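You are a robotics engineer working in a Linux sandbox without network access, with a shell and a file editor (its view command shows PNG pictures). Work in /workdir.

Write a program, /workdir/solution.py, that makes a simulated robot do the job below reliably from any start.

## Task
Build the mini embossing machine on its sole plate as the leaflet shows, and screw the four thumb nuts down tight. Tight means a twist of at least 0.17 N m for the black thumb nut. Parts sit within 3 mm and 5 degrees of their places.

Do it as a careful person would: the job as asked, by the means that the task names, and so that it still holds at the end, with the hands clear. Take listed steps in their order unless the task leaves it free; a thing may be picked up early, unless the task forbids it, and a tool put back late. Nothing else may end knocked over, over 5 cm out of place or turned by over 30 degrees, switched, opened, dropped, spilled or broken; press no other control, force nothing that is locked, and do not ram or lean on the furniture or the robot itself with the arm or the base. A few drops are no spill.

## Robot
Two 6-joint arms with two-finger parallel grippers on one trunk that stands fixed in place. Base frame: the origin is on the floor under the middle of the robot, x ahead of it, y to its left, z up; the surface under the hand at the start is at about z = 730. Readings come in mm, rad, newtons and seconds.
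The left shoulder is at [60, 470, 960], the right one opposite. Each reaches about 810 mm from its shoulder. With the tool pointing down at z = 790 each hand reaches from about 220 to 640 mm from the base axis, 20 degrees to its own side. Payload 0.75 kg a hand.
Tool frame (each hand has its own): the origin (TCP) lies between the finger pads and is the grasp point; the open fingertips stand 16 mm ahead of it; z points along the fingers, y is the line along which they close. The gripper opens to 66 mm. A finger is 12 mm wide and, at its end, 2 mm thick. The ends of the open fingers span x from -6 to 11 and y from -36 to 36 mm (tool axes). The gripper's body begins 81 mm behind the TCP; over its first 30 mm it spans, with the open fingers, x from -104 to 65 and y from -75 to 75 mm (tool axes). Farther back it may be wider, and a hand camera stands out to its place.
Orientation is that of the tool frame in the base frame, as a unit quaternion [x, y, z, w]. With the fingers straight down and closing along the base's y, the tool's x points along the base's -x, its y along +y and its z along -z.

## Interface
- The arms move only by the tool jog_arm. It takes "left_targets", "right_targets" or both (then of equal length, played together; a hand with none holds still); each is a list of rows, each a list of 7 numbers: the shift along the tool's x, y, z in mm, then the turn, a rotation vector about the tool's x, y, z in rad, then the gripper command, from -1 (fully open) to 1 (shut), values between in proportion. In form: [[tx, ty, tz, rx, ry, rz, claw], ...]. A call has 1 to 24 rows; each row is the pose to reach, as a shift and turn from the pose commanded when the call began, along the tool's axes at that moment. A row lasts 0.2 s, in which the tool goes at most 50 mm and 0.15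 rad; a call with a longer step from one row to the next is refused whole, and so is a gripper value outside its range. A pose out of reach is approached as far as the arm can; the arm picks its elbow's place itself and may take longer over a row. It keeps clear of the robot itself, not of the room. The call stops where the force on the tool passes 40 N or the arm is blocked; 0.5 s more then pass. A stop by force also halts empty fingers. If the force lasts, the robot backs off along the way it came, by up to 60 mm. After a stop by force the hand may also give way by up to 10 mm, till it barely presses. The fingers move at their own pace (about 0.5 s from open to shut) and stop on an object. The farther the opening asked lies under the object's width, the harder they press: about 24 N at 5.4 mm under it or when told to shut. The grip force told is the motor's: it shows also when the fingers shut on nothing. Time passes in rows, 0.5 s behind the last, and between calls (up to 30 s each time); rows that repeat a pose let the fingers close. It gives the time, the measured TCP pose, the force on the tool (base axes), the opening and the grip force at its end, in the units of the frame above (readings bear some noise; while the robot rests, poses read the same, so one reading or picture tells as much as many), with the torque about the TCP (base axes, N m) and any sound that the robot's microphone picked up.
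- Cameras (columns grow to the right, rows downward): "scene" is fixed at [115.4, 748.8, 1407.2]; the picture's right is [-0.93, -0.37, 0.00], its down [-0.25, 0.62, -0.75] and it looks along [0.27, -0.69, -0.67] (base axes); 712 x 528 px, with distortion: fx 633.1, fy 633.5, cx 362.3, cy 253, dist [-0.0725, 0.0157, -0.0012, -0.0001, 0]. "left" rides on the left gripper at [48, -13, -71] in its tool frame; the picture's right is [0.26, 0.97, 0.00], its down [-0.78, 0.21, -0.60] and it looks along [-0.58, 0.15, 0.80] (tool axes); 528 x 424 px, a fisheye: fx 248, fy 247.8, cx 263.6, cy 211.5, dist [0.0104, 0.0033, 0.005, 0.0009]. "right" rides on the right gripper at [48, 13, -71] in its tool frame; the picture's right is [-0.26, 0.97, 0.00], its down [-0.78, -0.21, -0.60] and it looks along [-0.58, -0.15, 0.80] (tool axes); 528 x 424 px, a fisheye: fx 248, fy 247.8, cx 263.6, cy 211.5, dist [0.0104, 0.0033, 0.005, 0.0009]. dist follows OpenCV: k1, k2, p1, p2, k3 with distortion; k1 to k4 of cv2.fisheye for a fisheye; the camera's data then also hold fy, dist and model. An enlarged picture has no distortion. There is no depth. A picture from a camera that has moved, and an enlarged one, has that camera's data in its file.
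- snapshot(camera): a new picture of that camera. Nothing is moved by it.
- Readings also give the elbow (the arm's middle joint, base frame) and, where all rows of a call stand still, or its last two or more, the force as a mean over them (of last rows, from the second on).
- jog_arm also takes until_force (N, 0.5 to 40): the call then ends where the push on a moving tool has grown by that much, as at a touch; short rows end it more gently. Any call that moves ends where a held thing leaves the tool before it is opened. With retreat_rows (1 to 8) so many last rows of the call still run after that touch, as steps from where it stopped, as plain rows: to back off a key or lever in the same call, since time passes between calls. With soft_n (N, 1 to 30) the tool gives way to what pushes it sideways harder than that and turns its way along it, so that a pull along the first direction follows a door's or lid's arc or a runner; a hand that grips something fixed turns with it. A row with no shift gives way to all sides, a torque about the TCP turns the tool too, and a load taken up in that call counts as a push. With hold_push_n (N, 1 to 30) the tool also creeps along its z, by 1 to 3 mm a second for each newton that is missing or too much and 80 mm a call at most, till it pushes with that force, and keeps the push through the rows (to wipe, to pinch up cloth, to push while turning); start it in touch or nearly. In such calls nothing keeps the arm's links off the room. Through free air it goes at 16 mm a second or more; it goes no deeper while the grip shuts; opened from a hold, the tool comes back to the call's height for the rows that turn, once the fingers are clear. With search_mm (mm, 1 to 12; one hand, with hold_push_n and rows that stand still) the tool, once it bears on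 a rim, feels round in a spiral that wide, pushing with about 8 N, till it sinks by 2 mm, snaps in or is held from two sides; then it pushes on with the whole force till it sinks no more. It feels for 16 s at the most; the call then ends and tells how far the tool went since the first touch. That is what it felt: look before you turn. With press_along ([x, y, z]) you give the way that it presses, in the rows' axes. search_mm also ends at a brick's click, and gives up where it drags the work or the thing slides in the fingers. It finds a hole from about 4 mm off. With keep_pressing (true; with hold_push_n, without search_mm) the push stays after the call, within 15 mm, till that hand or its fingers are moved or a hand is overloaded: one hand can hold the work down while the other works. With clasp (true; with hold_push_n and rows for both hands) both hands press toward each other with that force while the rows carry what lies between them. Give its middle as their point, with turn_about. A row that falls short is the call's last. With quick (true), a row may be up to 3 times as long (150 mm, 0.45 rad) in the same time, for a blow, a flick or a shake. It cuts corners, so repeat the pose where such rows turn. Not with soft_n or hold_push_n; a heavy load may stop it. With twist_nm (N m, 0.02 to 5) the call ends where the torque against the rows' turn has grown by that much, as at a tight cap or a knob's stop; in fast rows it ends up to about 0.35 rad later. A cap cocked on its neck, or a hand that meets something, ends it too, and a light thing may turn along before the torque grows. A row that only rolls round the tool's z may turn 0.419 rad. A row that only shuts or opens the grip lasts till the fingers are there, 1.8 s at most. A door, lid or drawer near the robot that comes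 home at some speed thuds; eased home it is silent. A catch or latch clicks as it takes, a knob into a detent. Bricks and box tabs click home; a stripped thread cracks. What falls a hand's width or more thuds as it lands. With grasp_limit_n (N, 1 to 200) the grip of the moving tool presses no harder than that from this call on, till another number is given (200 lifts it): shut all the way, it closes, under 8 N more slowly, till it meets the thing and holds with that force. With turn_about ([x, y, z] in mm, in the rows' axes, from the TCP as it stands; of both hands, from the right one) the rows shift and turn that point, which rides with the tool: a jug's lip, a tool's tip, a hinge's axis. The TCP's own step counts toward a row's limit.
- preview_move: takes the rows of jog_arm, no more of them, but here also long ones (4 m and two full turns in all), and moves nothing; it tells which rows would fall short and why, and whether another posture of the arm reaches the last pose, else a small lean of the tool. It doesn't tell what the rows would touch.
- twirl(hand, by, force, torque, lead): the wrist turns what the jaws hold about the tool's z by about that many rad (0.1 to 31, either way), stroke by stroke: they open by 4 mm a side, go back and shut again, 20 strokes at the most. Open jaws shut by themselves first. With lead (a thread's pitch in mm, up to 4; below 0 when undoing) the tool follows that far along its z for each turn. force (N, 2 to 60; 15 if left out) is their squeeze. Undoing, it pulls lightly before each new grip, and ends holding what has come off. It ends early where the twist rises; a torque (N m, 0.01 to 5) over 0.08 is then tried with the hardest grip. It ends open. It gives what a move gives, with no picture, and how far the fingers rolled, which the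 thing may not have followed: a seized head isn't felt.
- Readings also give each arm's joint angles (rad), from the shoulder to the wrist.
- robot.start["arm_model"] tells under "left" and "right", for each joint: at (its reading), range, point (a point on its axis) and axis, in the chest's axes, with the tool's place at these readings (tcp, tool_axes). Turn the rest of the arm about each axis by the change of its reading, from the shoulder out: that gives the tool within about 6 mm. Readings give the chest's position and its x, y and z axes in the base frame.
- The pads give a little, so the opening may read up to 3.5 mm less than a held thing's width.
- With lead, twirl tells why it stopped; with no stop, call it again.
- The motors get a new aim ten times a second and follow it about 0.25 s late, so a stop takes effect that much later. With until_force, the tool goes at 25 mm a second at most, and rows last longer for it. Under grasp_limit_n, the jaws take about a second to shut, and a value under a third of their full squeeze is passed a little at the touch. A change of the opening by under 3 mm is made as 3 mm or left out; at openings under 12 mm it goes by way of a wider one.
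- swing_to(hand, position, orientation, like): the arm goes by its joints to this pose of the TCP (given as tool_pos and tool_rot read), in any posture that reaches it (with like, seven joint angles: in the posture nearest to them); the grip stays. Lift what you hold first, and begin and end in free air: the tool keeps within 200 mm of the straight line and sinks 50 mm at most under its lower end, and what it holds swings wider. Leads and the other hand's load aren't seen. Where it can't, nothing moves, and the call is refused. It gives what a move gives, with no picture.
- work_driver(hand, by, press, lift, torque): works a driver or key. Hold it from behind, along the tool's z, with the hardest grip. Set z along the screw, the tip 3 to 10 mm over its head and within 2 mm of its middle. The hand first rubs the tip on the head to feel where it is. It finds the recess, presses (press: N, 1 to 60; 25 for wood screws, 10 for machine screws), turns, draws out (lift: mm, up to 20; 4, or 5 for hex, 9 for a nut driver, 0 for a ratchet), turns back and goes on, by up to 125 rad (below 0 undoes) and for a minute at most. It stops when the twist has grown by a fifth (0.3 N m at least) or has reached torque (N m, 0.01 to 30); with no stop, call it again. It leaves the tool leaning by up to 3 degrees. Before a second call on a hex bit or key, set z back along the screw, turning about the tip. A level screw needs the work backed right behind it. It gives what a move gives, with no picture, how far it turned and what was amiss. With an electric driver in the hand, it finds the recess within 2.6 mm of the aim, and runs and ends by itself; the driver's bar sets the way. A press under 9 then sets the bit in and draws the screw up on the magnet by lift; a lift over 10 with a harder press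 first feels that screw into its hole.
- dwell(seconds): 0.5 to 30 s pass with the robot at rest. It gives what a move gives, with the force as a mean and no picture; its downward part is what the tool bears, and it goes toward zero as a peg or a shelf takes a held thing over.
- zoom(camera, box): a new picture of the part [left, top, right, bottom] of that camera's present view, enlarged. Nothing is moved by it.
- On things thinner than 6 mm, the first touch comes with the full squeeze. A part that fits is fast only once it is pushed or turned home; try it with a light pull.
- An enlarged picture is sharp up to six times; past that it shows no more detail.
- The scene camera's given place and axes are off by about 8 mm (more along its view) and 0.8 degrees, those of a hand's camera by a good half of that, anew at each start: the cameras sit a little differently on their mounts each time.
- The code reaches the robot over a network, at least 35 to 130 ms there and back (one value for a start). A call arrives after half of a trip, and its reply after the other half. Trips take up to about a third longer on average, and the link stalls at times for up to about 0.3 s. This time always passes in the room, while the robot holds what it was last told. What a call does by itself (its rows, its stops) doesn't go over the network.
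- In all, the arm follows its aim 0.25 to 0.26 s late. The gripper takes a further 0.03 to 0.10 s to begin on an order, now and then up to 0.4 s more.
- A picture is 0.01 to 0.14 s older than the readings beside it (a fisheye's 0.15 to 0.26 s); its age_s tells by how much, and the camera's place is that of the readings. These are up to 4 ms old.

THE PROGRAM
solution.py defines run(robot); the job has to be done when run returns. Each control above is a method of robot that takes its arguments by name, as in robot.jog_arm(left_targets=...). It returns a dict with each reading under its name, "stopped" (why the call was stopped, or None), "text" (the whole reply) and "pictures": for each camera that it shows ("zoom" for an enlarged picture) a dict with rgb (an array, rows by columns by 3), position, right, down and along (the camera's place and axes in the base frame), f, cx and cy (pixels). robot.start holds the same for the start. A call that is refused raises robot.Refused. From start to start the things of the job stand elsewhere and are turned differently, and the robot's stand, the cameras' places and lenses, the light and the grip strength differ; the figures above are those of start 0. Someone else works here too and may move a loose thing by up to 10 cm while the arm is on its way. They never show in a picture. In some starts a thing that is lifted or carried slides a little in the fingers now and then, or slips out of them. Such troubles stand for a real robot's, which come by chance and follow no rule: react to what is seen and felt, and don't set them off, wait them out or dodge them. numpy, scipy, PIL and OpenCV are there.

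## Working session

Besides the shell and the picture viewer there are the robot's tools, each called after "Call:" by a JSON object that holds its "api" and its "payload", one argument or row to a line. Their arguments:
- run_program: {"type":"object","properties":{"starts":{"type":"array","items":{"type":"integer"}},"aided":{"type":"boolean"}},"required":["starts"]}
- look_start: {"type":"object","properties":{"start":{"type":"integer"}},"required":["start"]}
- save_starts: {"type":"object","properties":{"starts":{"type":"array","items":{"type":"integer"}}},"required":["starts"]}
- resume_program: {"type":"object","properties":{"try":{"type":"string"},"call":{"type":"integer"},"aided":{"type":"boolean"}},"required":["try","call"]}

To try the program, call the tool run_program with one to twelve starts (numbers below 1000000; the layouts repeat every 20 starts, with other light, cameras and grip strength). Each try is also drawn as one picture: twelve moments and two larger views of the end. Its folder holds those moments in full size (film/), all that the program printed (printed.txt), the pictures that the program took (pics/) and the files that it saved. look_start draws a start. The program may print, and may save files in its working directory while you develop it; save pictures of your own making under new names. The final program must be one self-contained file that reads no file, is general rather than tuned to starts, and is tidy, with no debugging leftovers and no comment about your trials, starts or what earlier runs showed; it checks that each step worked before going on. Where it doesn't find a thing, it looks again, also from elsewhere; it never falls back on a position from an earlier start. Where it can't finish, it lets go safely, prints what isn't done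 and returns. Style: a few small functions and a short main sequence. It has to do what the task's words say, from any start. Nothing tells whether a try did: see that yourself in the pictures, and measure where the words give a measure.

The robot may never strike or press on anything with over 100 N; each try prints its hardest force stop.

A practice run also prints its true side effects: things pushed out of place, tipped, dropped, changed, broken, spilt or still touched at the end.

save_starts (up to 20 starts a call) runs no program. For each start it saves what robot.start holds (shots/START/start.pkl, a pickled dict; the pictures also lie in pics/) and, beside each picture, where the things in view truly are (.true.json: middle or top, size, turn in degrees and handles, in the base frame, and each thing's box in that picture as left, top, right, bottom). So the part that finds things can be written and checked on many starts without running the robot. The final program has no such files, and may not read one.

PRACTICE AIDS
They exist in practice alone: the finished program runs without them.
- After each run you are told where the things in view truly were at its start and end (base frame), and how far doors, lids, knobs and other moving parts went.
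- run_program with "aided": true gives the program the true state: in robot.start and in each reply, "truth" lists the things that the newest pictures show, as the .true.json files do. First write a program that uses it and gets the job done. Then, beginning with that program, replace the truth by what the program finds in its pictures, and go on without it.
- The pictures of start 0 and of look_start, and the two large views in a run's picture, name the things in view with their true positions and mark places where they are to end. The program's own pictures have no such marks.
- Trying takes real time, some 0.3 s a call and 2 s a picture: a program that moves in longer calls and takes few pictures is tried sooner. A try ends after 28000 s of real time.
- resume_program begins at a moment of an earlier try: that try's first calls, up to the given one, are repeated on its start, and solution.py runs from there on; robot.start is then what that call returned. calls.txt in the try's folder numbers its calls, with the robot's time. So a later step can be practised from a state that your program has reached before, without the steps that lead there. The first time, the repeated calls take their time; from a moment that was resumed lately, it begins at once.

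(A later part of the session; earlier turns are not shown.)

```bash
cd /workdir; cat src/d_*.py src/e_*.py
```

```text
# ---------------------------------------------------------------- the arms

UPPER_ARM, FOREARM, HAND = 305.9, 300, 200
LIMITS = np.array([[-2.9, .18, .27, -2.95, .3, -2.95], [2.9, 2.6, 2.6, 2.95, 2.1, 2.95]])
PLAY, SHOULDER = np.array([2.8, 19, 5.5, 2.2, 3.8, 3]) / 1000, np.eye(6)[1]
OPEN = 66
SAFE_HEIGHT = 138
HAND_BOXES = np.array([[[-21, -76, -103], [21, 76, -76]], [[-34, -45, -230], [34, 45, -96]],
                       [[36, -32, -130], [73, 32, -64]], [[0, -32, -140], [73, 32, -94]],
                       [[-111, -26, -140], [0, 26, -97]]], np.float32)
# Spread of the calibration's numbers: shoulder place and tilt, joint offsets, camera mount.
SPREAD = np.r_[100, 100, 8, .005, .005, .02, .012, .012, .04, .04, .04, 4, 4, 7, .008, .008, .008]


def forward(joints):
    """Tool poses, from the shoulder, for azimuth, elevation, elbow bend and the wrist's roll, pitch and roll."""
    out = np.eye(4)
    for k, (axis, length) in enumerate(zip((Z, -Y, Y, X, Y, X), (0, UPPER_ARM, FOREARM, 0, HAND, 0))):
        out = out @ pose(turn=joints[..., k, None] * axis) @ pose(length * X)
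    return out @ spin(Y, 90)


def inverse(tools):
    x, y, z, place = (tools[..., :3, k] for k in range(4))
    wrist = place - HAND * z
    azimuth = np.arctan2(wrist[..., 1], wrist[..., 0])
    bend = np.arccos(np.clip(((wrist ** 2).sum(-1) - UPPER_ARM ** 2 - FOREARM ** 2) / (2 * UPPER_ARM * FOREARM), -1, 1))
    elevation = (np.arctan2(wrist[..., 2], norm(wrist[..., :2], axis=-1))
                 + np.arctan2(FOREARM * np.sin(bend), UPPER_ARM + FOREARM * np.cos(bend)))
    rise = elevation - bend
    fore = np.stack([np.cos(rise) * np.cos(azimuth), np.cos(rise) * np.sin(azimuth), np.sin(rise)], -1)
    side = np.stack([-np.sin(azimuth), np.cos(azimuth), 0 * azimuth], -1)
    return np.stack([azimuth, elevation, bend, np.arctan2((z * side).sum(-1), (z * np.cross(side, fore)).sum(-1)),
                     np.arccos(np.clip((z * fore).sum(-1), -1, 1)),
                     np.arctan2((y * fore).sum(-1), -(x * fore).sum(-1))], -1)


def finger(opening, sign, length=70):
    """Corners of a finger, in the tool's frame."""
    return np.array([[TIP[0] + x * (4.5 + .35 * back), sign * (opening / 2 + y), TIP[2] - back]
                     for back in (0, length) for x in (-1, 1) for y in (.115 * back, min(2 + .49 * back, 28.5))])


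FINGERS = {sign: Shape([finger(0, sign)]) for sign in (-1, 1)}


def hand_corners(opening):
    return np.vstack([finger(opening, -1), finger(opening, 1), *(lattice(*box.T) for box in HAND_BOXES)])


class Arm:
    """One arm with its camera. It takes and gives true poses in the world."""

    def __init__(self, robot, side):
        self.robot, self.side, start = robot, side, robot.start
        self.shoulder = np.add(start['chest position'], start['arm_model'][side]['point'][1])
        self.expected = np.r_[self.shoulder - (450, 0, 730 - TABLE), np.zeros(14)]
        self.errors, self.local, self.fixes = self.expected.copy(), np.eye(4), []
        self.opening, self.asked, self.load, self.play = OPEN, OPEN, np.zeros((0, 3)), np.zeros(6)
        self.update(start)
        data = start['pictures'][side]
        camera = pose(data['position'] - self.shoulder,
                      Rotation.from_matrix(np.array([data['right'], data['down'], data['along']]).T).as_rotvec())
        self.given_mount = inv(self.read) @ camera
        self.lens = Picture(data, self.camera)

    def update(self, reply):
        def reading(name):
            return np.array(reply[f'{self.side}_{name}'], float)
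        self.read = pose(reading('tool_pos') - self.shoulder, Rotation.from_quat(reading('tool_rot')).as_rotvec())
        self.joints, self.width = inverse(self.read), float(reading('width'))
        self.force, self.moment, self.stopped = reading('wrist_force'), reading('moment'), reply['stopped']

    def model(self, joints, errors):
        return pose(errors[:3], [*errors[3:5], 0]) @ forward(joints + errors[5:11])

    def mount(self, errors):
        return self.given_mount @ pose(errors[11:14], errors[14:])

    @property
    def tool(self):
        return self.local @ self.model(self.joints, self.errors)

    @property
    def camera(self):
        return self.tool @ self.mount(self.errors)

    def solve(self, tools):
        """The joint readings at which the tool truly stands at these poses."""
        return inverse(inv(self.local @ pose(self.errors[:3], [*self.errors[3:5], 0])) @ tools) - self.errors[5:11]

    def slack(self, tools):
        """How far (rad) these poses are inside the joints' limits."""
        joints = self.solve(tools)
        return np.minimum(joints - LIMITS[0], LIMITS[1] - joints).min(-1)

    def calibrate(self, afresh=False):
        """Fits the arm's errors to all camera poses that the grid gave. The first of them tells which cell is which."""
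        joints, seen = map(np.array, zip(*self.fixes))

        def misfit(errors, spread):
            cameras = self.model(joints, errors) @ self.mount(errors)
            shift = seen[:, :3, 3] - cameras[:, :3, 3]
            shift[1:, :2] = wrap(shift[1:, :2])
            shift[1:, :2] /= spread
            return np.r_[shift.ravel() / .5, vector(inv(cameras) @ seen)[:, 3:].ravel() / .0025,
                         (errors - self.expected) / SPREAD]
        for spread in (1e3, 10, 3, 1) if afresh else (1,):
            self.errors = least_squares(misfit, self.errors, x_scale=SPREAD, args=(spread,), max_nfev=25 if afresh else 4,
                                        loss='soft_l1' if spread > 10 else 'cauchy', f_scale=2).x

    def picture(self, data):
        picture = Picture(data, self.camera)
        picture.blockers = [(shape, self.tool @ pose(sign * self.width / 2 * Y)) for sign, shape in FINGERS.items()]
        return picture

    def snapshot(self):
        return self.picture(self.robot.snapshot(camera=self.side)['pictures'][self.side])

    def look(self):
        """Takes a picture and lets the grid in it correct where the arm believes it is."""
        picture = self.snapshot()
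        if fit_grid(picture, rough=False) or fit_grid(picture, rough=True):
            if gap(picture.camera, self.camera)[0] < 6:
                self.fixes.append((self.joints, picture.camera))
                self.calibrate()
                self.local = picture.camera @ inv(self.model(self.joints, self.errors) @ self.mount(self.errors))
        picture.camera = self.lens.camera = self.camera
        return picture

    def zoom(self, point, span):
        """An enlarged picture of so many mm around a point."""
        self.lens.camera = self.camera
        half = np.clip(self.lens.focal[0] * span / 2 / norm(point - self.camera[:3, 3]), 36, 170)
        middle = np.clip(self.lens.project(point), half, np.array(self.lens.rgb.shape[1::-1]) - half)
        box = [int(v) for v in np.r_[middle, middle].round() + int(half) * np.array([-1, -1, 1, 1])]
        return self.picture(self.robot.zoom(camera=self.side, box=box)['pictures']['zoom'])

    def jog(self, rows, **options):
        """Plays rows of shifts and turns. A change of the opening comes first."""
        rows = rows if self.opening == self.asked else [np.zeros(6), *rows]
        targets = [[*map(float, row), float(1 - 2 * self.opening / OPEN)] for row in rows]
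        self.asked = self.opening
        self.update(self.robot.jog_arm(**{f'{self.side}_targets': targets}, **options))

    def follow(self, path, pace=40, **options):
        """Drives through joint readings, at most so many mm a row. False if it was stopped.
        The command runs ahead of each joint by the play that the joint's friction leaves."""
        path = np.vstack([self.joints, path])
        progress = np.r_[0, np.cumsum(abs(np.diff(path, axis=0)).max(1) + 1e-9)]
        marks = np.linspace(0, progress[-1], int(progress[-1] / .004) + 2)
        path = np.array([np.interp(marks, progress, angles) for angles in path.T]).T
        radius = (UPPER_ARM * np.cos(path[:, 1]) + FOREARM * np.cos(path[:, 1] - path[:, 2]))[:, None]
        bands, plays = PLAY * np.where(SHOULDER, .5 + radius / 1050, 1), [self.play]
        for step, band in zip(np.diff(path, axis=0), bands):
            plays.append(np.clip(plays[-1] + step * band / .002, -band, band))
        aim, ahead = forward(self.joints + self.play), forward(path + plays)
        gone, k = np.r_[0, np.cumsum(norm(np.diff(forward(path)[:, :3, 3], axis=0), axis=1))], 0
        while k < len(path) - 1:
            steps, rows = vector(inv(aim) @ ahead), [np.zeros(6)]
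            while k < len(path) - 1 and len(rows) < 23 and norm(rows[-1][3:]) < 2.7:
                sizes = norm((steps[k + 1:] - rows[-1]).reshape(-1, 2, 3), axis=2) / [46, .14]
                k += max(np.r_[(sizes > 1).any(1) | (gone[k + 1:] - gone[k] > pace), True].argmax(), 1)
                rows.append(steps[k])
            self.jog(rows[1:] + rows[-1:], **options)
            aim = aim @ pose(rows[-1][:3], rows[-1][3:])
            if self.stopped:
                self.play = -SHOULDER * (radius[k] - 290) / 15000
                return False
        play = inverse(aim) - self.joints
        play += .5 * np.clip(plays[-1] - play, -.008, .008) * (abs(plays[-1]) > .9 * bands[-1])
        self.play = np.clip(play, -bands[-1] - .01, bands[-1] + .01)
        return True

    def move(self, tool, **options):
        """A straight move."""
        return self.follow(self.solve(line(self.tool, tool)), **options)

    def settle(self, tool, within=.6, tries=5):
        """Corrects the pose till the soft joints have brought the tool there."""
        for _ in range(tries):
            distance, angle = gap(self.tool, tool)
            if max(distance, angle * .7) < within or not self.move(tool, pace=25):
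                break
        return not self.stopped

    def lowest(self, tools):
        return apply(tools, np.vstack([hand_corners(OPEN), self.load]))[..., 2].min(-1)

    def raised(self, tool):
        """The pose lifted over everything on the table, and drawn in where the arm needs that."""
        lifted = pose(Z * max(SAFE_HEIGHT - self.lowest(tool), 0)) @ tool
        inward = unit((self.errors[:3] - tool[:3, 3] + HAND * tool[:3, 2]) * [1, 1, 0])
        choices = pose(np.arange(0, 100, 5)[:, None] * inward) @ lifted
        return choices[(self.solve(choices)[:, 2] > LIMITS[0, 2]).argmax()]

    def travel(self, tool):
        """Goes up, over and down to a pose."""
        start, end = self.raised(self.tool), self.raised(tool)
        shares = np.linspace(0, 1, 300)[:, None]
        for hump in np.arange(0, .8, .04):
            over = self.solve(start) * (1 - shares) + self.solve(end) * shares
            over[:, 1:3] += hump * np.sin(np.pi * shares) ** .7 * [1, .6]
            if self.lowest(self.model(over[::6], self.errors)).min() > SAFE_HEIGHT - 6:
                break
        path = np.vstack([self.solve(line(self.tool, start)), over])
        if not (self.follow(path) and (gap(end, tool)[0] < 1 or self.move(tool, pace=30))):
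            raise Trouble(f'the {self.side} arm met something on its way')

    def grip(self, opening):
        self.opening = opening
        self.jog(np.zeros((1, 6)))

    def viewpoints(self, point, distance):
        """Poses in reach from which the camera sees a point from above, clear of the fingers, and their slants."""
        ray = self.lens.rays(self.lens.centre - [0, 55])
        aimed = pose(turn=np.cross(ray, Z) / norm(ray[:2]) * np.arccos(ray[2])) @ inv(self.mount(self.errors))
        slants = np.radians(np.vstack([[0, 0], ring(12, 8), ring(24, 8), ring(36, 12)]))
        tools = combos(pose(point, np.c_[slants, 0 * slants[:, 0]]), spin(Z, np.arange(0, 360, 20)),
                       pose(distance * Z, np.pi * X) @ aimed)
        good = (self.slack(tools) > .12) & (self.lowest(tools) > SAFE_HEIGHT - 10)
        return tools[good], np.repeat(norm(slants, axis=1), 18)[good]

    def view(self, point, distance=260, unlike=()):
        """Goes to see a point: steeply and with little travel, or else as unlike some earlier joint readings as may be."""
        for farther in (0, 30, 60):
            tools, slants = self.viewpoints(np.asarray(point, float), distance + farther)
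            if len(tools):
                joints = self.solve(tools)
                cost = 6 * slants + abs(joints - self.joints).max(1)
                for earlier in unlike:
                    cost += 8 * np.exp(-norm((joints - earlier) * [0, 0, 0, 1.5, 1.5, .7], axis=1))
                self.travel(tools[cost.argmin()])
                return True
        return False

    def park(self):
        sign = np.sign(self.shoulder[1])
        home = np.array([-.3 * sign, 1.3, 1.5, 0, 1.2, np.clip(self.joints[5], -2.5, 2.5)])
        if abs(self.joints - home).max() > .15:
            self.travel(self.model(home, self.errors))


# ---------------------------------------------------------------- finding things

def edge_maps(rgb, slack):
    """For eight directions, how clearly an edge runs that way near each pixel. Thin bright lines don't count."""
    image = blur(cv2.morphologyEx(blur(np.sqrt(rgb + np.float32(8)), .5), cv2.MORPH_OPEN, np.ones((3, 3))), .6)
    gx, gy = slope(image, 1, 0), slope(image, 0, 1)
    xx, yy, xy = (gx * gx).sum(2), (gy * gy).sum(2), (gx * gy).sum(2)
    rise, direction, maps = np.hypot(xx - yy, 2 * xy), np.arctan2(2 * xy, xx - yy), []
    for angle in np.arange(8) * np.pi / 8:
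        across = np.array([round(np.cos(angle)), -round(np.sin(angle))])
        crest = (rise >= np.roll(rise, across, (0, 1))) & (rise >= np.roll(rise, -across, (0, 1)))
        clear = crest * rise / (rise + .12) * np.clip(-2.5 * np.cos(direction - 2 * angle) - 1.3, 0, 1)
        maps.append(blur(cv2.dilate(clear.astype(np.float32), np.ones((slack, slack))), .6))
    return np.array(maps)


def find_plate(picture):
    """The grid crossing on which the sole plate stands, if the picture shows it."""
    maps, eye = edge_maps(picture.rgb, 5), picture.camera[:3, 3]
    crossings = np.round(eye / GRID) * GRID * [1, 1, 0] + GRID * lattice(range(-10, 11), range(-10, 11), (0,))
    index = PLATE.edges(300 * Z)
    index = index[PLATE.middles[index, 2] < 11]
    pixels, ends = (picture.project(crossings[:, None] + PLATE.middles[index] + k * PLATE.steps[index]) for k in (0, 1))
    bins = np.round(np.arctan2(*(ends - pixels).T[::-1]).T * 8 / np.pi).astype(int) % 8
    seen = ((pixels >= 0) & (pixels < np.array(maps.shape[:0:-1]) - 1)).all(-1)
    u, v = (pixels.round().astype(int) * seen[..., None]).transpose(2, 0, 1)
    scores = (maps[bins, v, u] * seen).mean(1)
    second, best = np.sort(scores)[-2:]
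    return crossings[scores.argmax()] if best > .45 and best > 1.25 * second else None


def calibrate(arm):
    """Finds the sole plate, makes it the origin, and learns the arm's errors from a round of views."""
    sign = np.sign(arm.shoulder[1])
    for spot in ((0, 30), (50, -50), (-50, 110), (60, 60), (-60, -50), (0, 180), (0, -130)):
        if arm.view([spot[0], sign * spot[1], 0], 250):
            picture = arm.snapshot()
            plate = find_plate(picture) if fit_grid(picture, rough=True) else None
            if plate is not None:
                break
    else:
        raise Trouble(f'the {arm.side} camera does not find the sole plate')
    arm.expected[:3] -= plate
    arm.errors = arm.expected.copy()
    arm.fixes = [(arm.joints, pose(-plate) @ picture.camera)]
    for spot in ((-110, 60), (0, 140), (-80, 250), (40, 260), (-110, 150), (-40, 60), (-20, 200), (-100, 220), (0, 100)):
        arm.calibrate(afresh=True)
        if len(arm.fixes) == 7:
            return
        if arm.view([spot[0], sign * spot[1], 0], 250, unlike=[joints for joints, _ in arm.fixes]):
            picture = arm.snapshot()
            if fit_grid(picture, rough=True):
                arm.fixes.append((arm.joints, picture.camera))
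    raise Trouble(f'the {arm.side} camera does not see the grid')
```

```bash
cd /workdir; cat src/f_*.py src/g_*.py
```

```text
Match = collections.namedtuple('Match', 'evidence share place')
LYING = np.diag([5, 5, .3, .002, .002, .15])
FREE = np.diag([5, 5, 8, .15, .15, .15])


def find_edges(picture, shape, place, reach):
    """For the shape's visible edge pieces: where they are, their normals and lengths in the picture,
    and how far off and how clear the best edge within reach (pixels) is."""
    index = shape.edges(apply(inv(place), picture.camera[:3, 3]))
    points = apply(place, shape.middles[index])
    pixels = picture.project(points)
    along = picture.project(points + shape.steps[index] @ place[:3, :3].T) - pixels
    good = picture.shows(points) & (norm(along, axis=1) > .5)
    if good.sum() < 8:
        return None
    points, pixels, along = points[good], pixels[good], along[good]
    normals, offsets = unit(along)[:, ::-1] * [1, -1], np.arange(-reach - 2, reach + 3)
    spots = (pixels[:, None, None] + normals[:, None, None] * offsets[:, None, None]
             + along[:, None, None] * np.linspace(-.4, .4, 5)[:, None]).astype(np.float32).reshape(len(points), -1, 2)
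    values = cv2.remap(picture.tones, spots, None, cv2.INTER_LINEAR, borderMode=cv2.BORDER_REPLICATE)
    values = values.reshape(len(points), -1, 5, 3).mean(2)
    rise = np.where(shape.thin[index[good], None], 3 * (values[:, 2:] + values[:, :-2] - 2 * values[:, 1:-1]).sum(2).clip(0),
                    norm(values[:, 2:] - values[:, :-2], axis=2))
    before, here, after = rise[:, :-2], rise[:, 1:-1], rise[:, 2:]
    peak = (here > before) & (here >= after)
    offsets = offsets[2:-2] + peak * .5 * (before - after) / np.minimum(before - 2 * here + after, -1e-6)
    clear = peak * np.tanh((here / .45) ** 2)
    best = np.arange(len(points)), (clear * here ** .25 * np.exp(-(offsets / reach) ** 2)).argmax(1)
    return points, normals, norm(along, axis=1), offsets[best], clear[best], shape.drawn[index[good]]


def fit(picture, shape, start, spread, reaches=(12, 8, 6, 4, 3, 3)):
    """Moves a shape from its start pose till its edges lie on the picture's. The spread (6 x n) holds the likely
    shifts and turns about the shape's middle, in world axes. Gives the pose and the share of edges borne out."""
    middle, moved, place = apply(start, shape.middle), np.zeros(spread.shape[1]), start
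    for reach in reaches:
        found = find_edges(picture, shape, place, reach)
        if found is None:
            return Match(-1e3, 0, start)
        points, normals, lengths, offsets, clear, drawn = found
        pixels = picture.project(points)
        slopes = np.stack([((picture.project(points + .1 * axis) - pixels) * normals).sum(1) * 10 for axis in (X, Y, Z)], 1)
        jacobian, step = np.c_[slopes, np.cross(points - apply(place, shape.middle), slopes)] @ spread, 0 * moved
        for _ in range(6):
            errors = offsets - jacobian @ step
            weight = clear * lengths.clip(max=12) / 12 / (1 + (errors / reach * 2.5) ** 2) ** 2 * (3 / reach) ** 2
            step += np.linalg.solve(jacobian.T * weight @ jacobian + np.eye(len(step)), jacobian.T * weight @ errors - moved - step)
        moved += step
        place = pose(middle + spread[:3] @ moved, spread[3:] @ moved) @ pose(-middle) @ start
    across, along = (abs(((pixels[:, None] - pixels) * way).sum(2)) for way in (normals, normals[:, ::-1] * [1, -1]))
    crowd = (np.exp(-(across / 2.5) ** 2) * (1 - along / lengths).clip(0)).sum(1)
    lengths = lengths / crowd * norm(middle - picture.camera[:3, 3]) / picture.focal[0]
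    borne = (clear * np.exp(-(errors / 2) ** 2)) @ lengths
    return Match(borne - np.where(drawn, .25, .4) @ lengths, borne / lengths.sum(), place)


def colour_maps(rgb, grey):
    """How well colours suit each paint, from 0 to 1, given the colour of the mat."""
    r, g, b = np.moveaxis(np.log((rgb + 4.) / (grey + 4.)), -1, 0)
    warmth, light = r - b, (r + g + b) / 3
    rules = {'teal': -warmth - .25, 'orange': np.minimum(warmth - .5, 2 * (r - g - .27)),
             'cream': np.minimum(.33 - abs(warmth - .08), light + .6), 'steel': .35 - abs(warmth),
             'black': np.minimum(.45 - abs(warmth), -.25 - light), 'wood': np.minimum(warmth - .17, light + .8)}
    return {name: np.clip(.5 + 5 * rule, 0, 1) for name, rule in rules.items()}


class Plan:
    """A picture redrawn as if from straight above."""

    def __init__(self, picture, middle, half, step):
        self.eye, self.step, self.corner = picture.camera[:3, 3], step, middle[:2] - half
        size = int(2 * half / step)
        self.spots = np.dstack([np.indices((size, size)).T * step + self.corner, np.zeros((size, size))])
        pixels = picture.project(self.spots).astype(np.float32)
        self.rgb = cv2.remap(blur(picture.rgb, max(.5, step * picture.focal[0] / self.eye[2] / 2.5)), pixels, None, cv2.INTER_LINEAR)
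        seen = picture.shows(self.spots[1::3, 1::3].reshape(-1, 3)).astype(np.float32)
        self.seen = cv2.resize(seen.reshape(int(len(seen) ** .5), -1), (size, size)) > .9
        self.edges = np.where(self.seen, edge_maps(self.rgb, 3), np.float32(.25))
        self.colours = colour_maps(blur(self.rgb.astype(np.float32), 1), picture.grey)

    def guesses(self, kind, count):
        """The poses at which the outline of a kind of part, seen from above, fits best."""
        found, size = [], len(self.rgb)
        for rest in kind.found_in:
            index = kind.shape.edges(apply(inv(rest), 1e4 * Z))
            points, steps = apply(rest, kind.shape.middles[index]), kind.shape.steps[index] @ rest[:3, :3].T
            height = np.median(points[:, 2])
            keep = (abs(points[:, 2] - height) < 8) & (norm(steps[:, :2], axis=1) > .7) & ~kind.shape.drawn[index]
            points, steps = points[keep], steps[keep]
            scale = self.eye[2] / (self.eye[2] - height + 5) / self.step
            reach = int(norm(points[:, :2], axis=1).max() * scale) + 2
            edges = [np.pad(edges, reach, constant_values=.25) for edges in self.edges]
            paint = np.pad(np.where(self.seen, self.colours[kind.colour], .5).astype(np.float32), reach, constant_values=.5)
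            best, yaws = np.zeros((size, size), np.float32), np.zeros((size, size))
            for yaw in np.arange(0, 180, 6 if reach * self.step > 25 else 20):
                turned, run = apply(spin(Z, yaw), points)[:, :2] * scale, apply(spin(Z, yaw), steps)
                bins = np.round(np.arctan2(run[:, 1], run[:, 0]) * 8 / np.pi).astype(int) % 8
                score = sum(edges[k][v:v + size, u:u + size] for k, (u, v) in zip(bins, turned.round().astype(int) + reach))
                inner = (turned[::4] * .6).round().astype(int) + reach
                score *= sum(paint[v:v + size, u:u + size] for u, v in inner) / len(inner) / len(bins)
                yaws[score > best], best = yaw, np.maximum(best, score)
            peaks = np.argwhere((best == cv2.dilate(best, np.ones((9, 9)))) & (best > .3) & self.seen)
            for v, u in sorted(peaks, key=lambda peak: -best[tuple(peak)])[:count]:
                spots = [self.eye + (self.spots[v, u] - self.eye) * (1 - (height + level) / self.eye[2]) - height * Z
                         for level in (0, TABLE)]
                spot = spots[int(ground(spots[0]) < 0)]
                found.append((best[v, u], pose(spot, np.radians(yaws[v, u]) * Z) @ rest))
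        return sorted(found, key=lambda guess: -guess[0])


def paint(picture, kind, place):
    """How well the colour at a pose suits a kind of part, from 0 to 1."""
    points = apply(place, (kind.shape.skin[::3] + kind.shape.middle * .25) / 1.25)
    pixels = picture.project(points)[picture.shows(points)].round().astype(int)
    colours = picture.rgb[pixels[:, 1], pixels[:, 0]]
    return colour_maps(colours, picture.grey)[kind.colour].mean() if len(colours) > len(points) / 3 else 0


def ways_to_lie(kind, rest, spot):
    """Poses in which a part may rest at a spot: flat on the mat or the table, or leaning off the board's edge."""
    inside, ways = np.r_[spot[:2] - BOARD[0], BOARD[1] - spot[:2]], [(0, ground(spot))]
    if abs(inside.min()) < 15 + norm(kind.shape.corners - kind.shape.middle, axis=1).max():
        ways = [(0, 0), *((tilt, TABLE) for tilt in (0, 12, 22, 32)[:4 if kind.tips else 1])]
    for tilt, level in ways:
        poses = combos(spin([-Y, X, Y, -X][inside.argmin()], tilt), spin(Z, np.arange(0, 360, 15 if kind is NUT else 5)), rest)
        sunk = apply(poses, kind.shape.corners)[..., 2].min(1) * (tilt > 0)
        yield from np.split(pose((level - sunk)[:, None] * Z) @ poses, 4)


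def sweep(picture, kind, spot, reach=14):
    """Slides the outline of a part, resting in each of its ways, over the picture near a spot. Gives the best poses."""
    shape, eye, pixel = kind.shape, picture.camera[:3, 3], picture.project(spot)
    shrink = (.8 if kind is NUT else 1.5) * picture.focal[0] / norm(spot - eye)
    small = cv2.resize(picture.rgb, None, fx=1 / shrink, fy=1 / shrink, interpolation=cv2.INTER_AREA)
    seen = picture.shows(picture.on_level((lattice(*map(range, small.shape[:2]))[:, ::-1] + .5) * shrink, spot[2]))
    painted = cv2.dilate(colour_maps(small, picture.grey)[kind.colour], np.ones((3, 3)))
    maps = np.pad((edge_maps(small, 2) * (.3 + .7 * painted) - .25) * seen.reshape(small.shape[:2]), [(0, 0)] + [(2 * reach + 1,) * 2] * 2)
    windows = np.lib.stride_tricks.sliding_window_view(maps, (2 * reach + 1,) * 2, axis=(1, 2))

    def slide(place):
        middle = apply(place, shape.middle)
        place = pose(picture.on_level(pixel, middle[2]) - middle) @ place
        index = shape.edges(apply(inv(place), eye))
        index = index[~shape.drawn[index] | (kind is NUT)]
        index = index[::len(index) // 70 + 1]
        a, b = (picture.project(apply(place, shape.middles[index] + k * shape.steps[index])) / shrink for k in (0, 1))
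        bins = np.round(np.arctan2(*(b - a).T[::-1]) * 8 / np.pi).astype(int) % 8
        u, v = (a.astype(int) + reach + 1).clip(0, np.array(windows.shape[2:0:-1]) - 1).T
        score = np.tensordot(norm(b - a, axis=1) / norm(b - a, axis=1).sum(), windows[bins, v, u], 1)
        shift = (np.array(np.unravel_index(score.argmax(), score.shape)[::-1]) - reach) * shrink
        return score.max(), pose(picture.on_level(pixel + shift, middle[2]) - picture.on_level(pixel, middle[2])) @ place

    for k, rest in enumerate(kind.found_in):
        found = [max(map(slide, poses), key=lambda entry: entry[0]) for poses in ways_to_lie(kind, rest, spot)]
        yield from (place for _, place in sorted(found, key=lambda entry: -entry[0])[:3 if k else 10])


def best_of(matches):
    return max(matches, key=lambda match: match.evidence)


def identify(picture, kind, spot, known=()):
    """The best match for a kind of part near a spot: lying flat in one of its ways, or else at a slant."""
    def refine(starts, spread):
        matches = [fit(picture, kind.shape, place, spread, (8, 6, 4, 3, 3)) for place in starts]
        return matches + [fit(picture, kind.shape, best_of(matches).place @ twin, spread, (5, 4, 3, 3)) for twin in kind.twins]

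    flat = refine([*known, *sweep(picture, kind, spot)], LYING)
    best = best_of(flat)
    if kind.tips:
        slanted = best_of(refine([match.place for match in sorted(flat, key=lambda match: -match.evidence)[:12]], FREE))
        best = slanted if slanted.evidence > best.evidence + .6 * len(kind.shape.middles) ** .5 else best
    known = any(norm(apply(place, kind.shape.middle) - apply(best.place, kind.shape.middle)) < 6 for place in known)
    colour = 1 if known else min(1, 1.5 * paint(picture, kind, best.place))
    return best._replace(share=best.share * colour * (1.1 if kind.colour == 'steel' else 1))


# ---------------------------------------------------------------- what stands where

CLEAR, SURE, LIKELY = .76, .69, .52
VIEWS = (-90, 90), (60, 110), (50, 330), (-100, 340)
MORE_VIEWS = (-20, 220), (-20, 440), (-170, 220), (0, 0), (110, 220), (-180, 30), (-150, 480), (80, 480), (-20, 580)
FARTHEST = 190
BOARD_RIM = Shape([prism(lattice(*BOARD.T), -1, 0)]).middles


class Part:
    def __init__(self, kind, place, share=1.):
        self.kind, self.place, self.share, self.stopping = kind, place, share, False
        self.middle, self.skin = apply(place, kind.shape.middle), apply(place, kind.shape.skin)
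        self.cells = set(map(tuple, np.round(self.skin[:, :2] / 5)))

    def overlaps(self, other):
        return len(self.cells & other.cells) > .4 * min(len(self.cells), len(other.cells))


def cradle(part):
    """Points on the wooden cradle of a roller that lies in one."""
    height = part.place[2, 3]
    if part.kind.colour != 'steel' or height < 18:
        return np.zeros((0, 3))
    across = np.cross(part.place[:3, 1], Z)
    points = lattice(range(-18, 19, 4), (-47, -42, -37, 37, 42, 47), np.arange(height + 6, 0, -5))
    return points @ [across, part.place[:3, 1], Z] + part.place[:3, 3] * [1, 1, 0]


def find_pegs(plan):
    """Points on the small wooden pegs that stand on the mat."""
    wood = (plan.colours['wood'] > .5) & plan.seen
    _, _, stats, centres = cv2.connectedComponentsWithStats(wood.astype(np.uint8))
    spots = np.insert(centres[(stats[:, cv2.CC_STAT_AREA] > 3) & (stats[:, 2:4].max(1) < 10)] * plan.step + plan.corner, 2, 0, axis=1)
    spots += (plan.eye - spots) * 5 / plan.eye[2]
    spots = spots[(ground(spots + 6) == 0) & (ground(spots - 6) == 0) & (norm(spots - plan.eye, axis=1) < 1.35 * plan.eye[2])]
    return (spots[:, None] * [1, 1, 0] + prism(ring(3, 6), 3, 7)).reshape(-1, 3)


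class Bench:
    """The arms, the loose parts, the parts that are built in, and what else is in the way."""

    def __init__(self, robot):
        self.arms = Arm(robot, 'left'), Arm(robot, 'right')
        self.sightings, self.built, self.pegs, self.cradles = [], [], np.zeros((0, 3)), np.zeros((0, 3))
        self.lost_at = np.zeros(2)

    def use(self, arm):
        """Makes room for an arm."""
        self.arms[arm is self.arms[0]].park()
        return arm

    def obstacles(self, without=None):
        parts = [part.skin for part in self.loose + self.built if part is not without]
        return np.vstack([PLATE.skin, BOARD_RIM, self.pegs, self.cradles, *parts]).astype(np.float32)

    def close_up(self, arm, point, span=150):
        """An enlarged picture that knows what the machine hides in it."""
        picture = arm.zoom(point, span)
        if norm(point[:2]) < 180:
            picture.blockers += [(PLATE, np.eye(4)), *((part.kind.shape, part.place) for part in self.built)]
        return picture

    @property
    def loose(self):
        """The best sightings that go together. The roller with the crank comes first, as it holds the plain one's shape."""
        ranked, parts = sorted(self.sightings, key=lambda part: -part.share), []
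        for part in [part for part in ranked if part.kind is CRANKED][:1] + ranked:
            if sum(other.kind is part.kind for other in parts + self.built) < part.kind.count and not any(map(part.overlaps, parts)):
                parts.append(part)
        return parts

    def forget(self, part):
        self.sightings = [other for other in self.sightings if not other.overlaps(part)]
        self.lost_at = part.middle[:2]

    def missing(self, kind, share=SURE):
        return kind.count - sum(part.kind is kind and part.share > share for part in self.loose + self.built)

    def doubts(self, kind):
        """Sightings of a kind that a second look may bear out."""
        parts = [part for part in self.loose if part.share > SURE]
        known = len(parts)
        for part in sorted(self.sightings, key=lambda part: -part.share):
            if part.kind is kind and not any(map(part.overlaps, parts)):
                parts.append(part)
        return parts[known:known + 3]

    def scan(self, spot, kinds=KINDS, unlike=False):
        """Looks down on a spot and notes the pegs and the parts of these kinds around it."""
        arm = self.use(self.arms[int(spot[1] < 0)])
        if not arm.view([*spot, 0], 270, unlike=[arm.joints] * unlike):
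            return
        picture = arm.look()
        plan = Plan(picture, np.array([*spot, 0]), 190, 1.6)
        self.pegs = np.vstack([self.pegs, find_pegs(plan)])
        for kind in kinds:
            tried = [part for part in self.loose if part.share > CLEAR and part.kind is not PLAIN]
            if not self.missing(kind, CLEAR):
                continue
            guesses = [Part(kind, place) for score, place in plan.guesses(kind, 5) if score > .44]
            for guess in [part for part in self.doubts(kind) if norm(part.middle[:2] - spot) < 60] + guesses:
                if not on_plate(guess.middle) and guess.middle[0] < FARTHEST and not any(map(guess.overlaps, tried)):
                    match = identify(self.close_up(arm, guess.middle, 90 if kind is NUT else 170), kind, guess.middle)
                    tried.append(guess)
                    if match.share > LIKELY:
                        self.sightings.append(Part(kind, match.place, match.share))

    def find(self, kind):
        """The loose parts of a kind; while some are missing, it looks round, from where one was last lost outward."""
        spots = sorted(((x, sign * y) for x, y in VIEWS + MORE_VIEWS for sign in (1, -1)), key=lambda spot: norm(spot - self.lost_at))
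        for spot in [self.lost_at] * self.lost_at.any().item() + [part.middle[:2] for part in self.doubts(kind)] + spots:
            if not self.missing(kind):
                break
            self.scan(spot, [kind], unlike=True)
        found = [part for part in self.loose if part.kind is kind]
        if not found:
            raise Trouble(f'no {kind.name} is to be seen')
        return found

    def survey(self):
        for arm, sign in zip(self.arms, (1, -1)):
            calibrate(self.use(arm))
            for x, y in VIEWS:
                self.scan((x, sign * y))
        for kind in KINDS:
            self.find(kind)
        self.cradles = np.vstack([cradle(part) for part in self.loose])
```

```bash
cd /workdir; cat src/h_*.py
```

```text
# ---------------------------------------------------------------- planning

EXTRA_MOVE = 4
FIRST_TURN = 90
STROKE_OPENING = 38
PAD = TIP - 5 * Z
SKEWS = lattice((-24, -12, 0, 12, 24), (0,), (-30, -15, 0, 15, 30))
Hold = collections.namedtuple('Hold', 'tool opening place seat')


def clearance(tool, opening, points):
    """How far the hand is from the nearest of the points; below zero where it meets them."""
    local = apply(inv(tool).astype(np.float32), points)
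    x, y, back = abs(local[:, 0] - TIP[0]), abs(local[:, 1]) - opening / 2, TIP[2] - local[:, 2]
    fingers = np.max([-back, x - np.minimum(4.5 + .35 * back, 29), .115 * back - y, y - np.minimum(2 + .49 * back, 28.5)], 0)
    body = local[back > 65]
    return min(fingers.min(initial=99), np.maximum(HAND_BOXES[:, :1] - body, body - HAND_BOXES[:, 1:]).max(2).min(initial=99))


@functools.cache
def usable_grasps(kind):
    """The grasps in which only the pads touch the part, their widths, and a toll for being off its middle."""
    skin, pads = kind.shape.skin.astype(np.float32), apply(kind.grasps, PAD[None])[:, 0]
    good = np.array([clearance(grasp, min(width + 8, OPEN), skin) > 2.5 for grasp, width in zip(kind.grasps, kind.widths)])
    tolls = (norm(pads - kind.shape.middle * (kind is not CRANKED), axis=1) / 40) ** 2 + kind.tolls
    return kind.grasps[good], kind.widths[good], tolls[good]


def awkwardness(arm, ways, leeway=0):
    """What it costs an arm to take its tool through a few poses, for many such ways at once."""
    joints = arm.solve(ways)
    slack = np.minimum(joints - LIMITS[0], LIMITS[1] - joints).min((0, -1)) + .04 * leeway
    smooth = abs(np.diff(joints, axis=0)).max((0, -1)) < 1.2
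    return np.where(smooth & (slack > 0), .15 / (slack.clip(0) + .05), np.inf)


class Placement:
    """A place for a part, as poses that all do, with what each grasp costs each arm in each of them.
    The ways are further poses that the part must be able to take. Obstacles are checked only on demand."""

    def __init__(self, arms, ways, grasps, obstacles, spares, toll=0, skews=np.eye(4), seats=None, leeway=0):
        self.poses, (self.grasps, self.widths, _), self.spares, self.seats = ways[0], grasps, spares, seats
        self.skews, self.leeway = np.broadcast_to(skews, self.poses.shape), leeway
        self.obstacles = obstacles[norm(obstacles[:, :2] - self.poses[:, :2, 3].mean(0), axis=1) < 280]
        self.backdrop = max(162, self.poses[0, 0, 3] + 45)
        heights = (self.poses[:, None, 2:3] @ self.grasps @ self.skews[:, None])[:, :, 0]
        n, g = np.nonzero(heights[..., 2] < .05 + .1 * leeway)
        lowest = (heights[n, g, :3] @ hand_corners(self.widths.min()).T).min(1) + heights[n, g, 3]
        n, g = (index[lowest + leeway > ground(self.poses[:, :3, 3]).min()] for index in (n, g))
        posture = 3 * (1 + heights[n, g, 2]) + .5 * (-heights[n, g, 0]).clip(0) + np.broadcast_to(toll, len(self.poses))[n]
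        tools = np.array(ways)[:, n] @ (self.grasps[g] @ self.skews[n])
        self.costs = np.full((len(arms), len(self.grasps), len(self.poses)), np.inf, np.float32)
        self.costs[:, g, n] = [awkwardness(arm, tools, leeway) + posture for arm in arms]
        self.best, self.holds = self.costs.min(2), {}

    def room(self, tool, opening):
        corners = apply(tool, hand_corners(opening))
        room = min(1 + 1.5 * (corners[:, 2] - ground(corners)).min(), (self.backdrop + .3 * corners[:, 2] - corners[:, 0]).min(), 9)
        if room + self.leeway > 1:
            room = min(room, clearance(tool, opening, self.obstacles[self.obstacles[:, 2] > corners[:, 2].min() - 9]))
        return room + self.leeway

    def hold(self, arm, g):
        """An arm's best hold with a grasp, now with the obstacles taken into its cost."""
        while np.isfinite(self.best[arm, g]) and (g, n := self.costs[arm, g].argmin()) not in self.holds:
            tool = self.poses[n] @ self.grasps[g] @ self.skews[n]
            room, opening = max(((self.room(tool, opening), opening) for opening in np.minimum(self.widths[g] + self.spares, OPEN)),
                                key=lambda entry: entry[0])
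            self.costs[:, g, n] += 8 / (room + 1) - .8 if room > 1 else np.inf
            self.holds[g, n] = Hold(tool, opening, self.poses[n], None if self.seats is None else self.seats[n])
            self.best[:, g] = self.costs[:, g].min(1)
        return self.holds.get((g, self.costs[arm, g].argmin()))


def entry_height(kind):
    """The height from which a part goes straight down to its seat."""
    return ROD_TOP + 12 + 11 * (kind.colour == 'steel')


def rise_of(part):
    """How far a part has to go straight up to be free."""
    return max(entry_height(part.kind) - part.place[2, 3], 10) if on_plate(part.middle) else 50


def lying(arms, part, grasps, obstacles, skews=np.zeros((1, 3))):
    """Where a part lies. Fingers that come at a skew turn it as they shut."""
    poses = np.repeat(part.place @ part.kind.same, len(skews), axis=0)
    skews = np.tile(skews, (len(part.kind.same), 1))
    return Placement(arms, [poses, pose(rise_of(part) * Z) @ poses], grasps, np.vstack([obstacles, part.skin], dtype=np.float32),
                     np.array([10, 18, 30][:2 + skews.any()]), norm(skews, axis=1) / 6, pose(PAD, np.radians(skews)) @ pose(-PAD))


def seated(arms, kind, seats, grasps, obstacles, leeway=0):
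    """Seats in the machine. Where the hand can't go all the way, the part may be let go a little higher."""
    lifts = np.array([lift for lift in kind.lifts if lift == kind.lifts[0] or seats[0][2, 3] + lift < ROD_TOP - 10])
    poses = combos(pose(np.outer(lifts, Z)), seats, kind.same)
    ways = [poses, pose((entry_height(kind) - poses[:, 2, 3:]) * Z) @ poses]
    if kind is NUT:
        ways += [poses @ spin(Z, -FIRST_TURN * share) for share in (.5, 1)]
    toll = np.repeat((lifts - lifts[0]) / kind.lifts[-1] * 6, len(poses) // len(lifts))
    seats = combos([np.eye(4)] * len(lifts), seats, kind.same)
    return Placement(arms, ways, grasps, obstacles, np.array([6]), toll, seats=seats, leeway=leeway)


def stopovers(arms, kind, grasps, obstacles):
    """Free places on the mat in front of the plate, where a part can be set down and taken anew."""
    tree, spots = KDTree(obstacles[obstacles[:, 2] > 1, :2]), lattice(range(-145, -115, 7), range(-140, 141, 10), (0,))
    room, found = tree.query(spots[:, :2])[0].clip(max=60) - abs(spots[:, 1]) / 10, []
    for _ in range(2):
        spot = spots[room.argmax()]
        room[norm(spots - spot, axis=1) < 50] = -np.inf
        for rest, yaw in itertools.product(kind.rests, range(0, 360, 30)):
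            poses = pose(spot, np.radians(yaw) * Z) @ rest @ kind.same
            skin = apply(poses[0], kind.shape.skin)
            if tree.query(skin[:, :2])[0].min() > 10 and not any(gap(poses, other.poses[0])[0].min() + gap(poses, other.poses[0])[1].min() < 1 for other in found):
                found.append(Placement(arms, [poses, pose(50 * Z) @ poses], grasps, obstacles, np.array([14]), 2 * (skin[:, 2].max() > 60)))
    return found


def route(start, goal, stops, tolls):
    """The cheapest way from one placement to another, by two stops at most: its cost, and its first arm, grasp and placement."""
    places = [goal, *stops]
    for _ in range(1000):
        costs, known = np.array([place.best for place in places]) + tolls, sum(len(place.holds) for place in [start, *places])
        onward = [np.r_[0, np.full(len(stops), np.inf)]]
        for _ in range(2):
            arriving = (costs + onward[-1][:, None, None]).min(0)
            onward.append(np.r_[0, (costs[1:] + arriving).min((1, 2)) + EXTRA_MOVE])
        here, leaving, legs = start, start.best + tolls, []
        for rest in onward[::-1]:
            totals = (leaving + costs + rest[:, None, None]).reshape(len(places), -1)
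            k = totals.min(1).argmin()
            options = [divmod(index, len(tolls)) for index in np.argsort(totals[k])[:25] if np.isfinite(totals[k, index])]
            if not options:
                return np.inf, None, None, None
            legs.append((totals[k].min(), *options[0], places[k]))
            for option in options:
                if places[k].hold(*option) and np.isfinite(places[k].best[option]):
                    here.hold(*option)
            here, leaving = places[k], costs[k]
            if here is goal:
                break
        if known == sum(len(place.holds) for place in [start, *places]):
            return legs[0]
    return np.inf, None, None, None


def plan_pick(bench, part, seats):
    """The arm, hold, grasp and width with which to take a part toward a seat, and whether it goes there directly; or None."""
    kind, obstacles, grasps = part.kind, bench.obstacles(without=part), usable_grasps(part.kind)
    start, goal = lying(bench.arms, part, grasps, obstacles), seated(bench.arms, kind, seats, grasps, obstacles)
    cost, arm, g, place = route(start, goal, [], grasps[2])
    if cost > 2 * EXTRA_MOVE:
        stops = stopovers(bench.arms, kind, grasps, obstacles)
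        cost, arm, g, place = route(start, goal, stops, grasps[2])
        if cost > 5 * EXTRA_MOVE and kind.tips:
            start = lying(bench.arms, part, grasps, obstacles, SKEWS)
            cost, arm, g, place = route(start, goal, stops, grasps[2])
    bench.dev = cost, place and place.hold(arm, g), place and grasps[1][g]  # DEV
    return place and (bench.arms[arm], start.hold(arm, g), grasps[0][g], grasps[1][g], place is goal)


def plan_put(bench, arm, kind, held, seats, direct):
    """The hold in which to let go of a part that the hand has in this pose: at a seat, at a stopover, or None."""
    obstacles, index = bench.obstacles(), bench.arms.index(arm)
    grasps = inv(held)[None], np.array([arm.width + .5]), np.array([5.])
    goal = seated(bench.arms, kind, seats, grasps, obstacles, leeway=1)
    hold = goal.hold(index, 0)
    if goal.best[index, 0] < (4 if direct else 1) * EXTRA_MOVE:
        return hold
    grasps = tuple(map(np.concatenate, zip(grasps, usable_grasps(kind))))
    hand = types.SimpleNamespace(best=np.full((2, len(grasps[0])), np.inf), holds={}, hold=lambda *_: None)
    hand.best[index, 0] = 0
    place = route(hand, seated(bench.arms, kind, seats, grasps, obstacles), stopovers(bench.arms, kind, grasps, obstacles), grasps[2])[3]
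    return place and place.hold(index, 0)


def way_in(arm, hold, obstacles):
    """The clearest way into a hold: a pose over it where the hand can open wide, and the pose straight below that
    from which the hand goes along its fingers."""
    def merit(back):
        near = hold.tool @ pose(-back * Z)
        way = np.vstack([line(hold.tool, near)[::3], pose(np.outer(range(0, 100, 8), Z)) @ near])
        return arm.slack(way[:-6]).min() > 0, min(3, *(clearance(tool, hold.opening, obstacles) for tool in way))
    obstacles = obstacles[norm(obstacles[:, :2] - hold.tool[:2, 3], axis=1) < 280]
    near = hold.tool @ pose(-max((10, 20, 0, 35, 50), key=merit) * Z)
    above = pose(np.outer(range(40, 160, 10), Z)) @ near
    return next((tool for tool in above if clearance(tool, OPEN, obstacles) > 8), above[-1]), near


def plan_stroke(bench, seat):
    """The arm that turns a nut farthest in one stroke, with little lean, and its poses along that stroke."""
    grasps, widths, tolls = (values[usable_grasps(NUT)[1] > 20] for values in usable_grasps(NUT))
    obstacles = bench.obstacles()
    obstacles = obstacles[(obstacles[:, 2] > 99) & (norm(obstacles[:, :2] - seat[:2, 3], axis=1) > 14)]
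    turns, options = seat @ spin(Z, -np.arange(0, 360, 5)), []
    for grasp, toll in zip(grasps[grasps[:, 2, 2] < -.55], tolls[grasps[:, 2, 2] < -.55]):
        tools = turns @ grasp
        for arm in bench.arms:
            good = np.isfinite(awkwardness(arm, np.array([tools, np.roll(tools, -1, 0), pose(30 * Z) @ tools]))) & (arm.slack(tools) > .04)
            good[good] = [clearance(tool, STROKE_OPENING, obstacles) > 3 for tool in tools[good]]
            runs = np.array([np.r_[np.roll(good, -first)[:42], False].argmin() for first in range(72)])
            first = np.where(runs == runs.max(), np.roll(arm.slack(tools), -runs.max() // 2), -9).argmax()
            options.append((runs.max() * (1 - .1 * toll) * (-grasp[2, 2]) ** .7, arm, np.roll(tools, -first, 0)[:runs.max()]))
    merit, arm, tools = max(options, key=lambda option: option[0])
    if merit < 4:
        raise Trouble('no arm can turn the nut')
    return arm, tools
```

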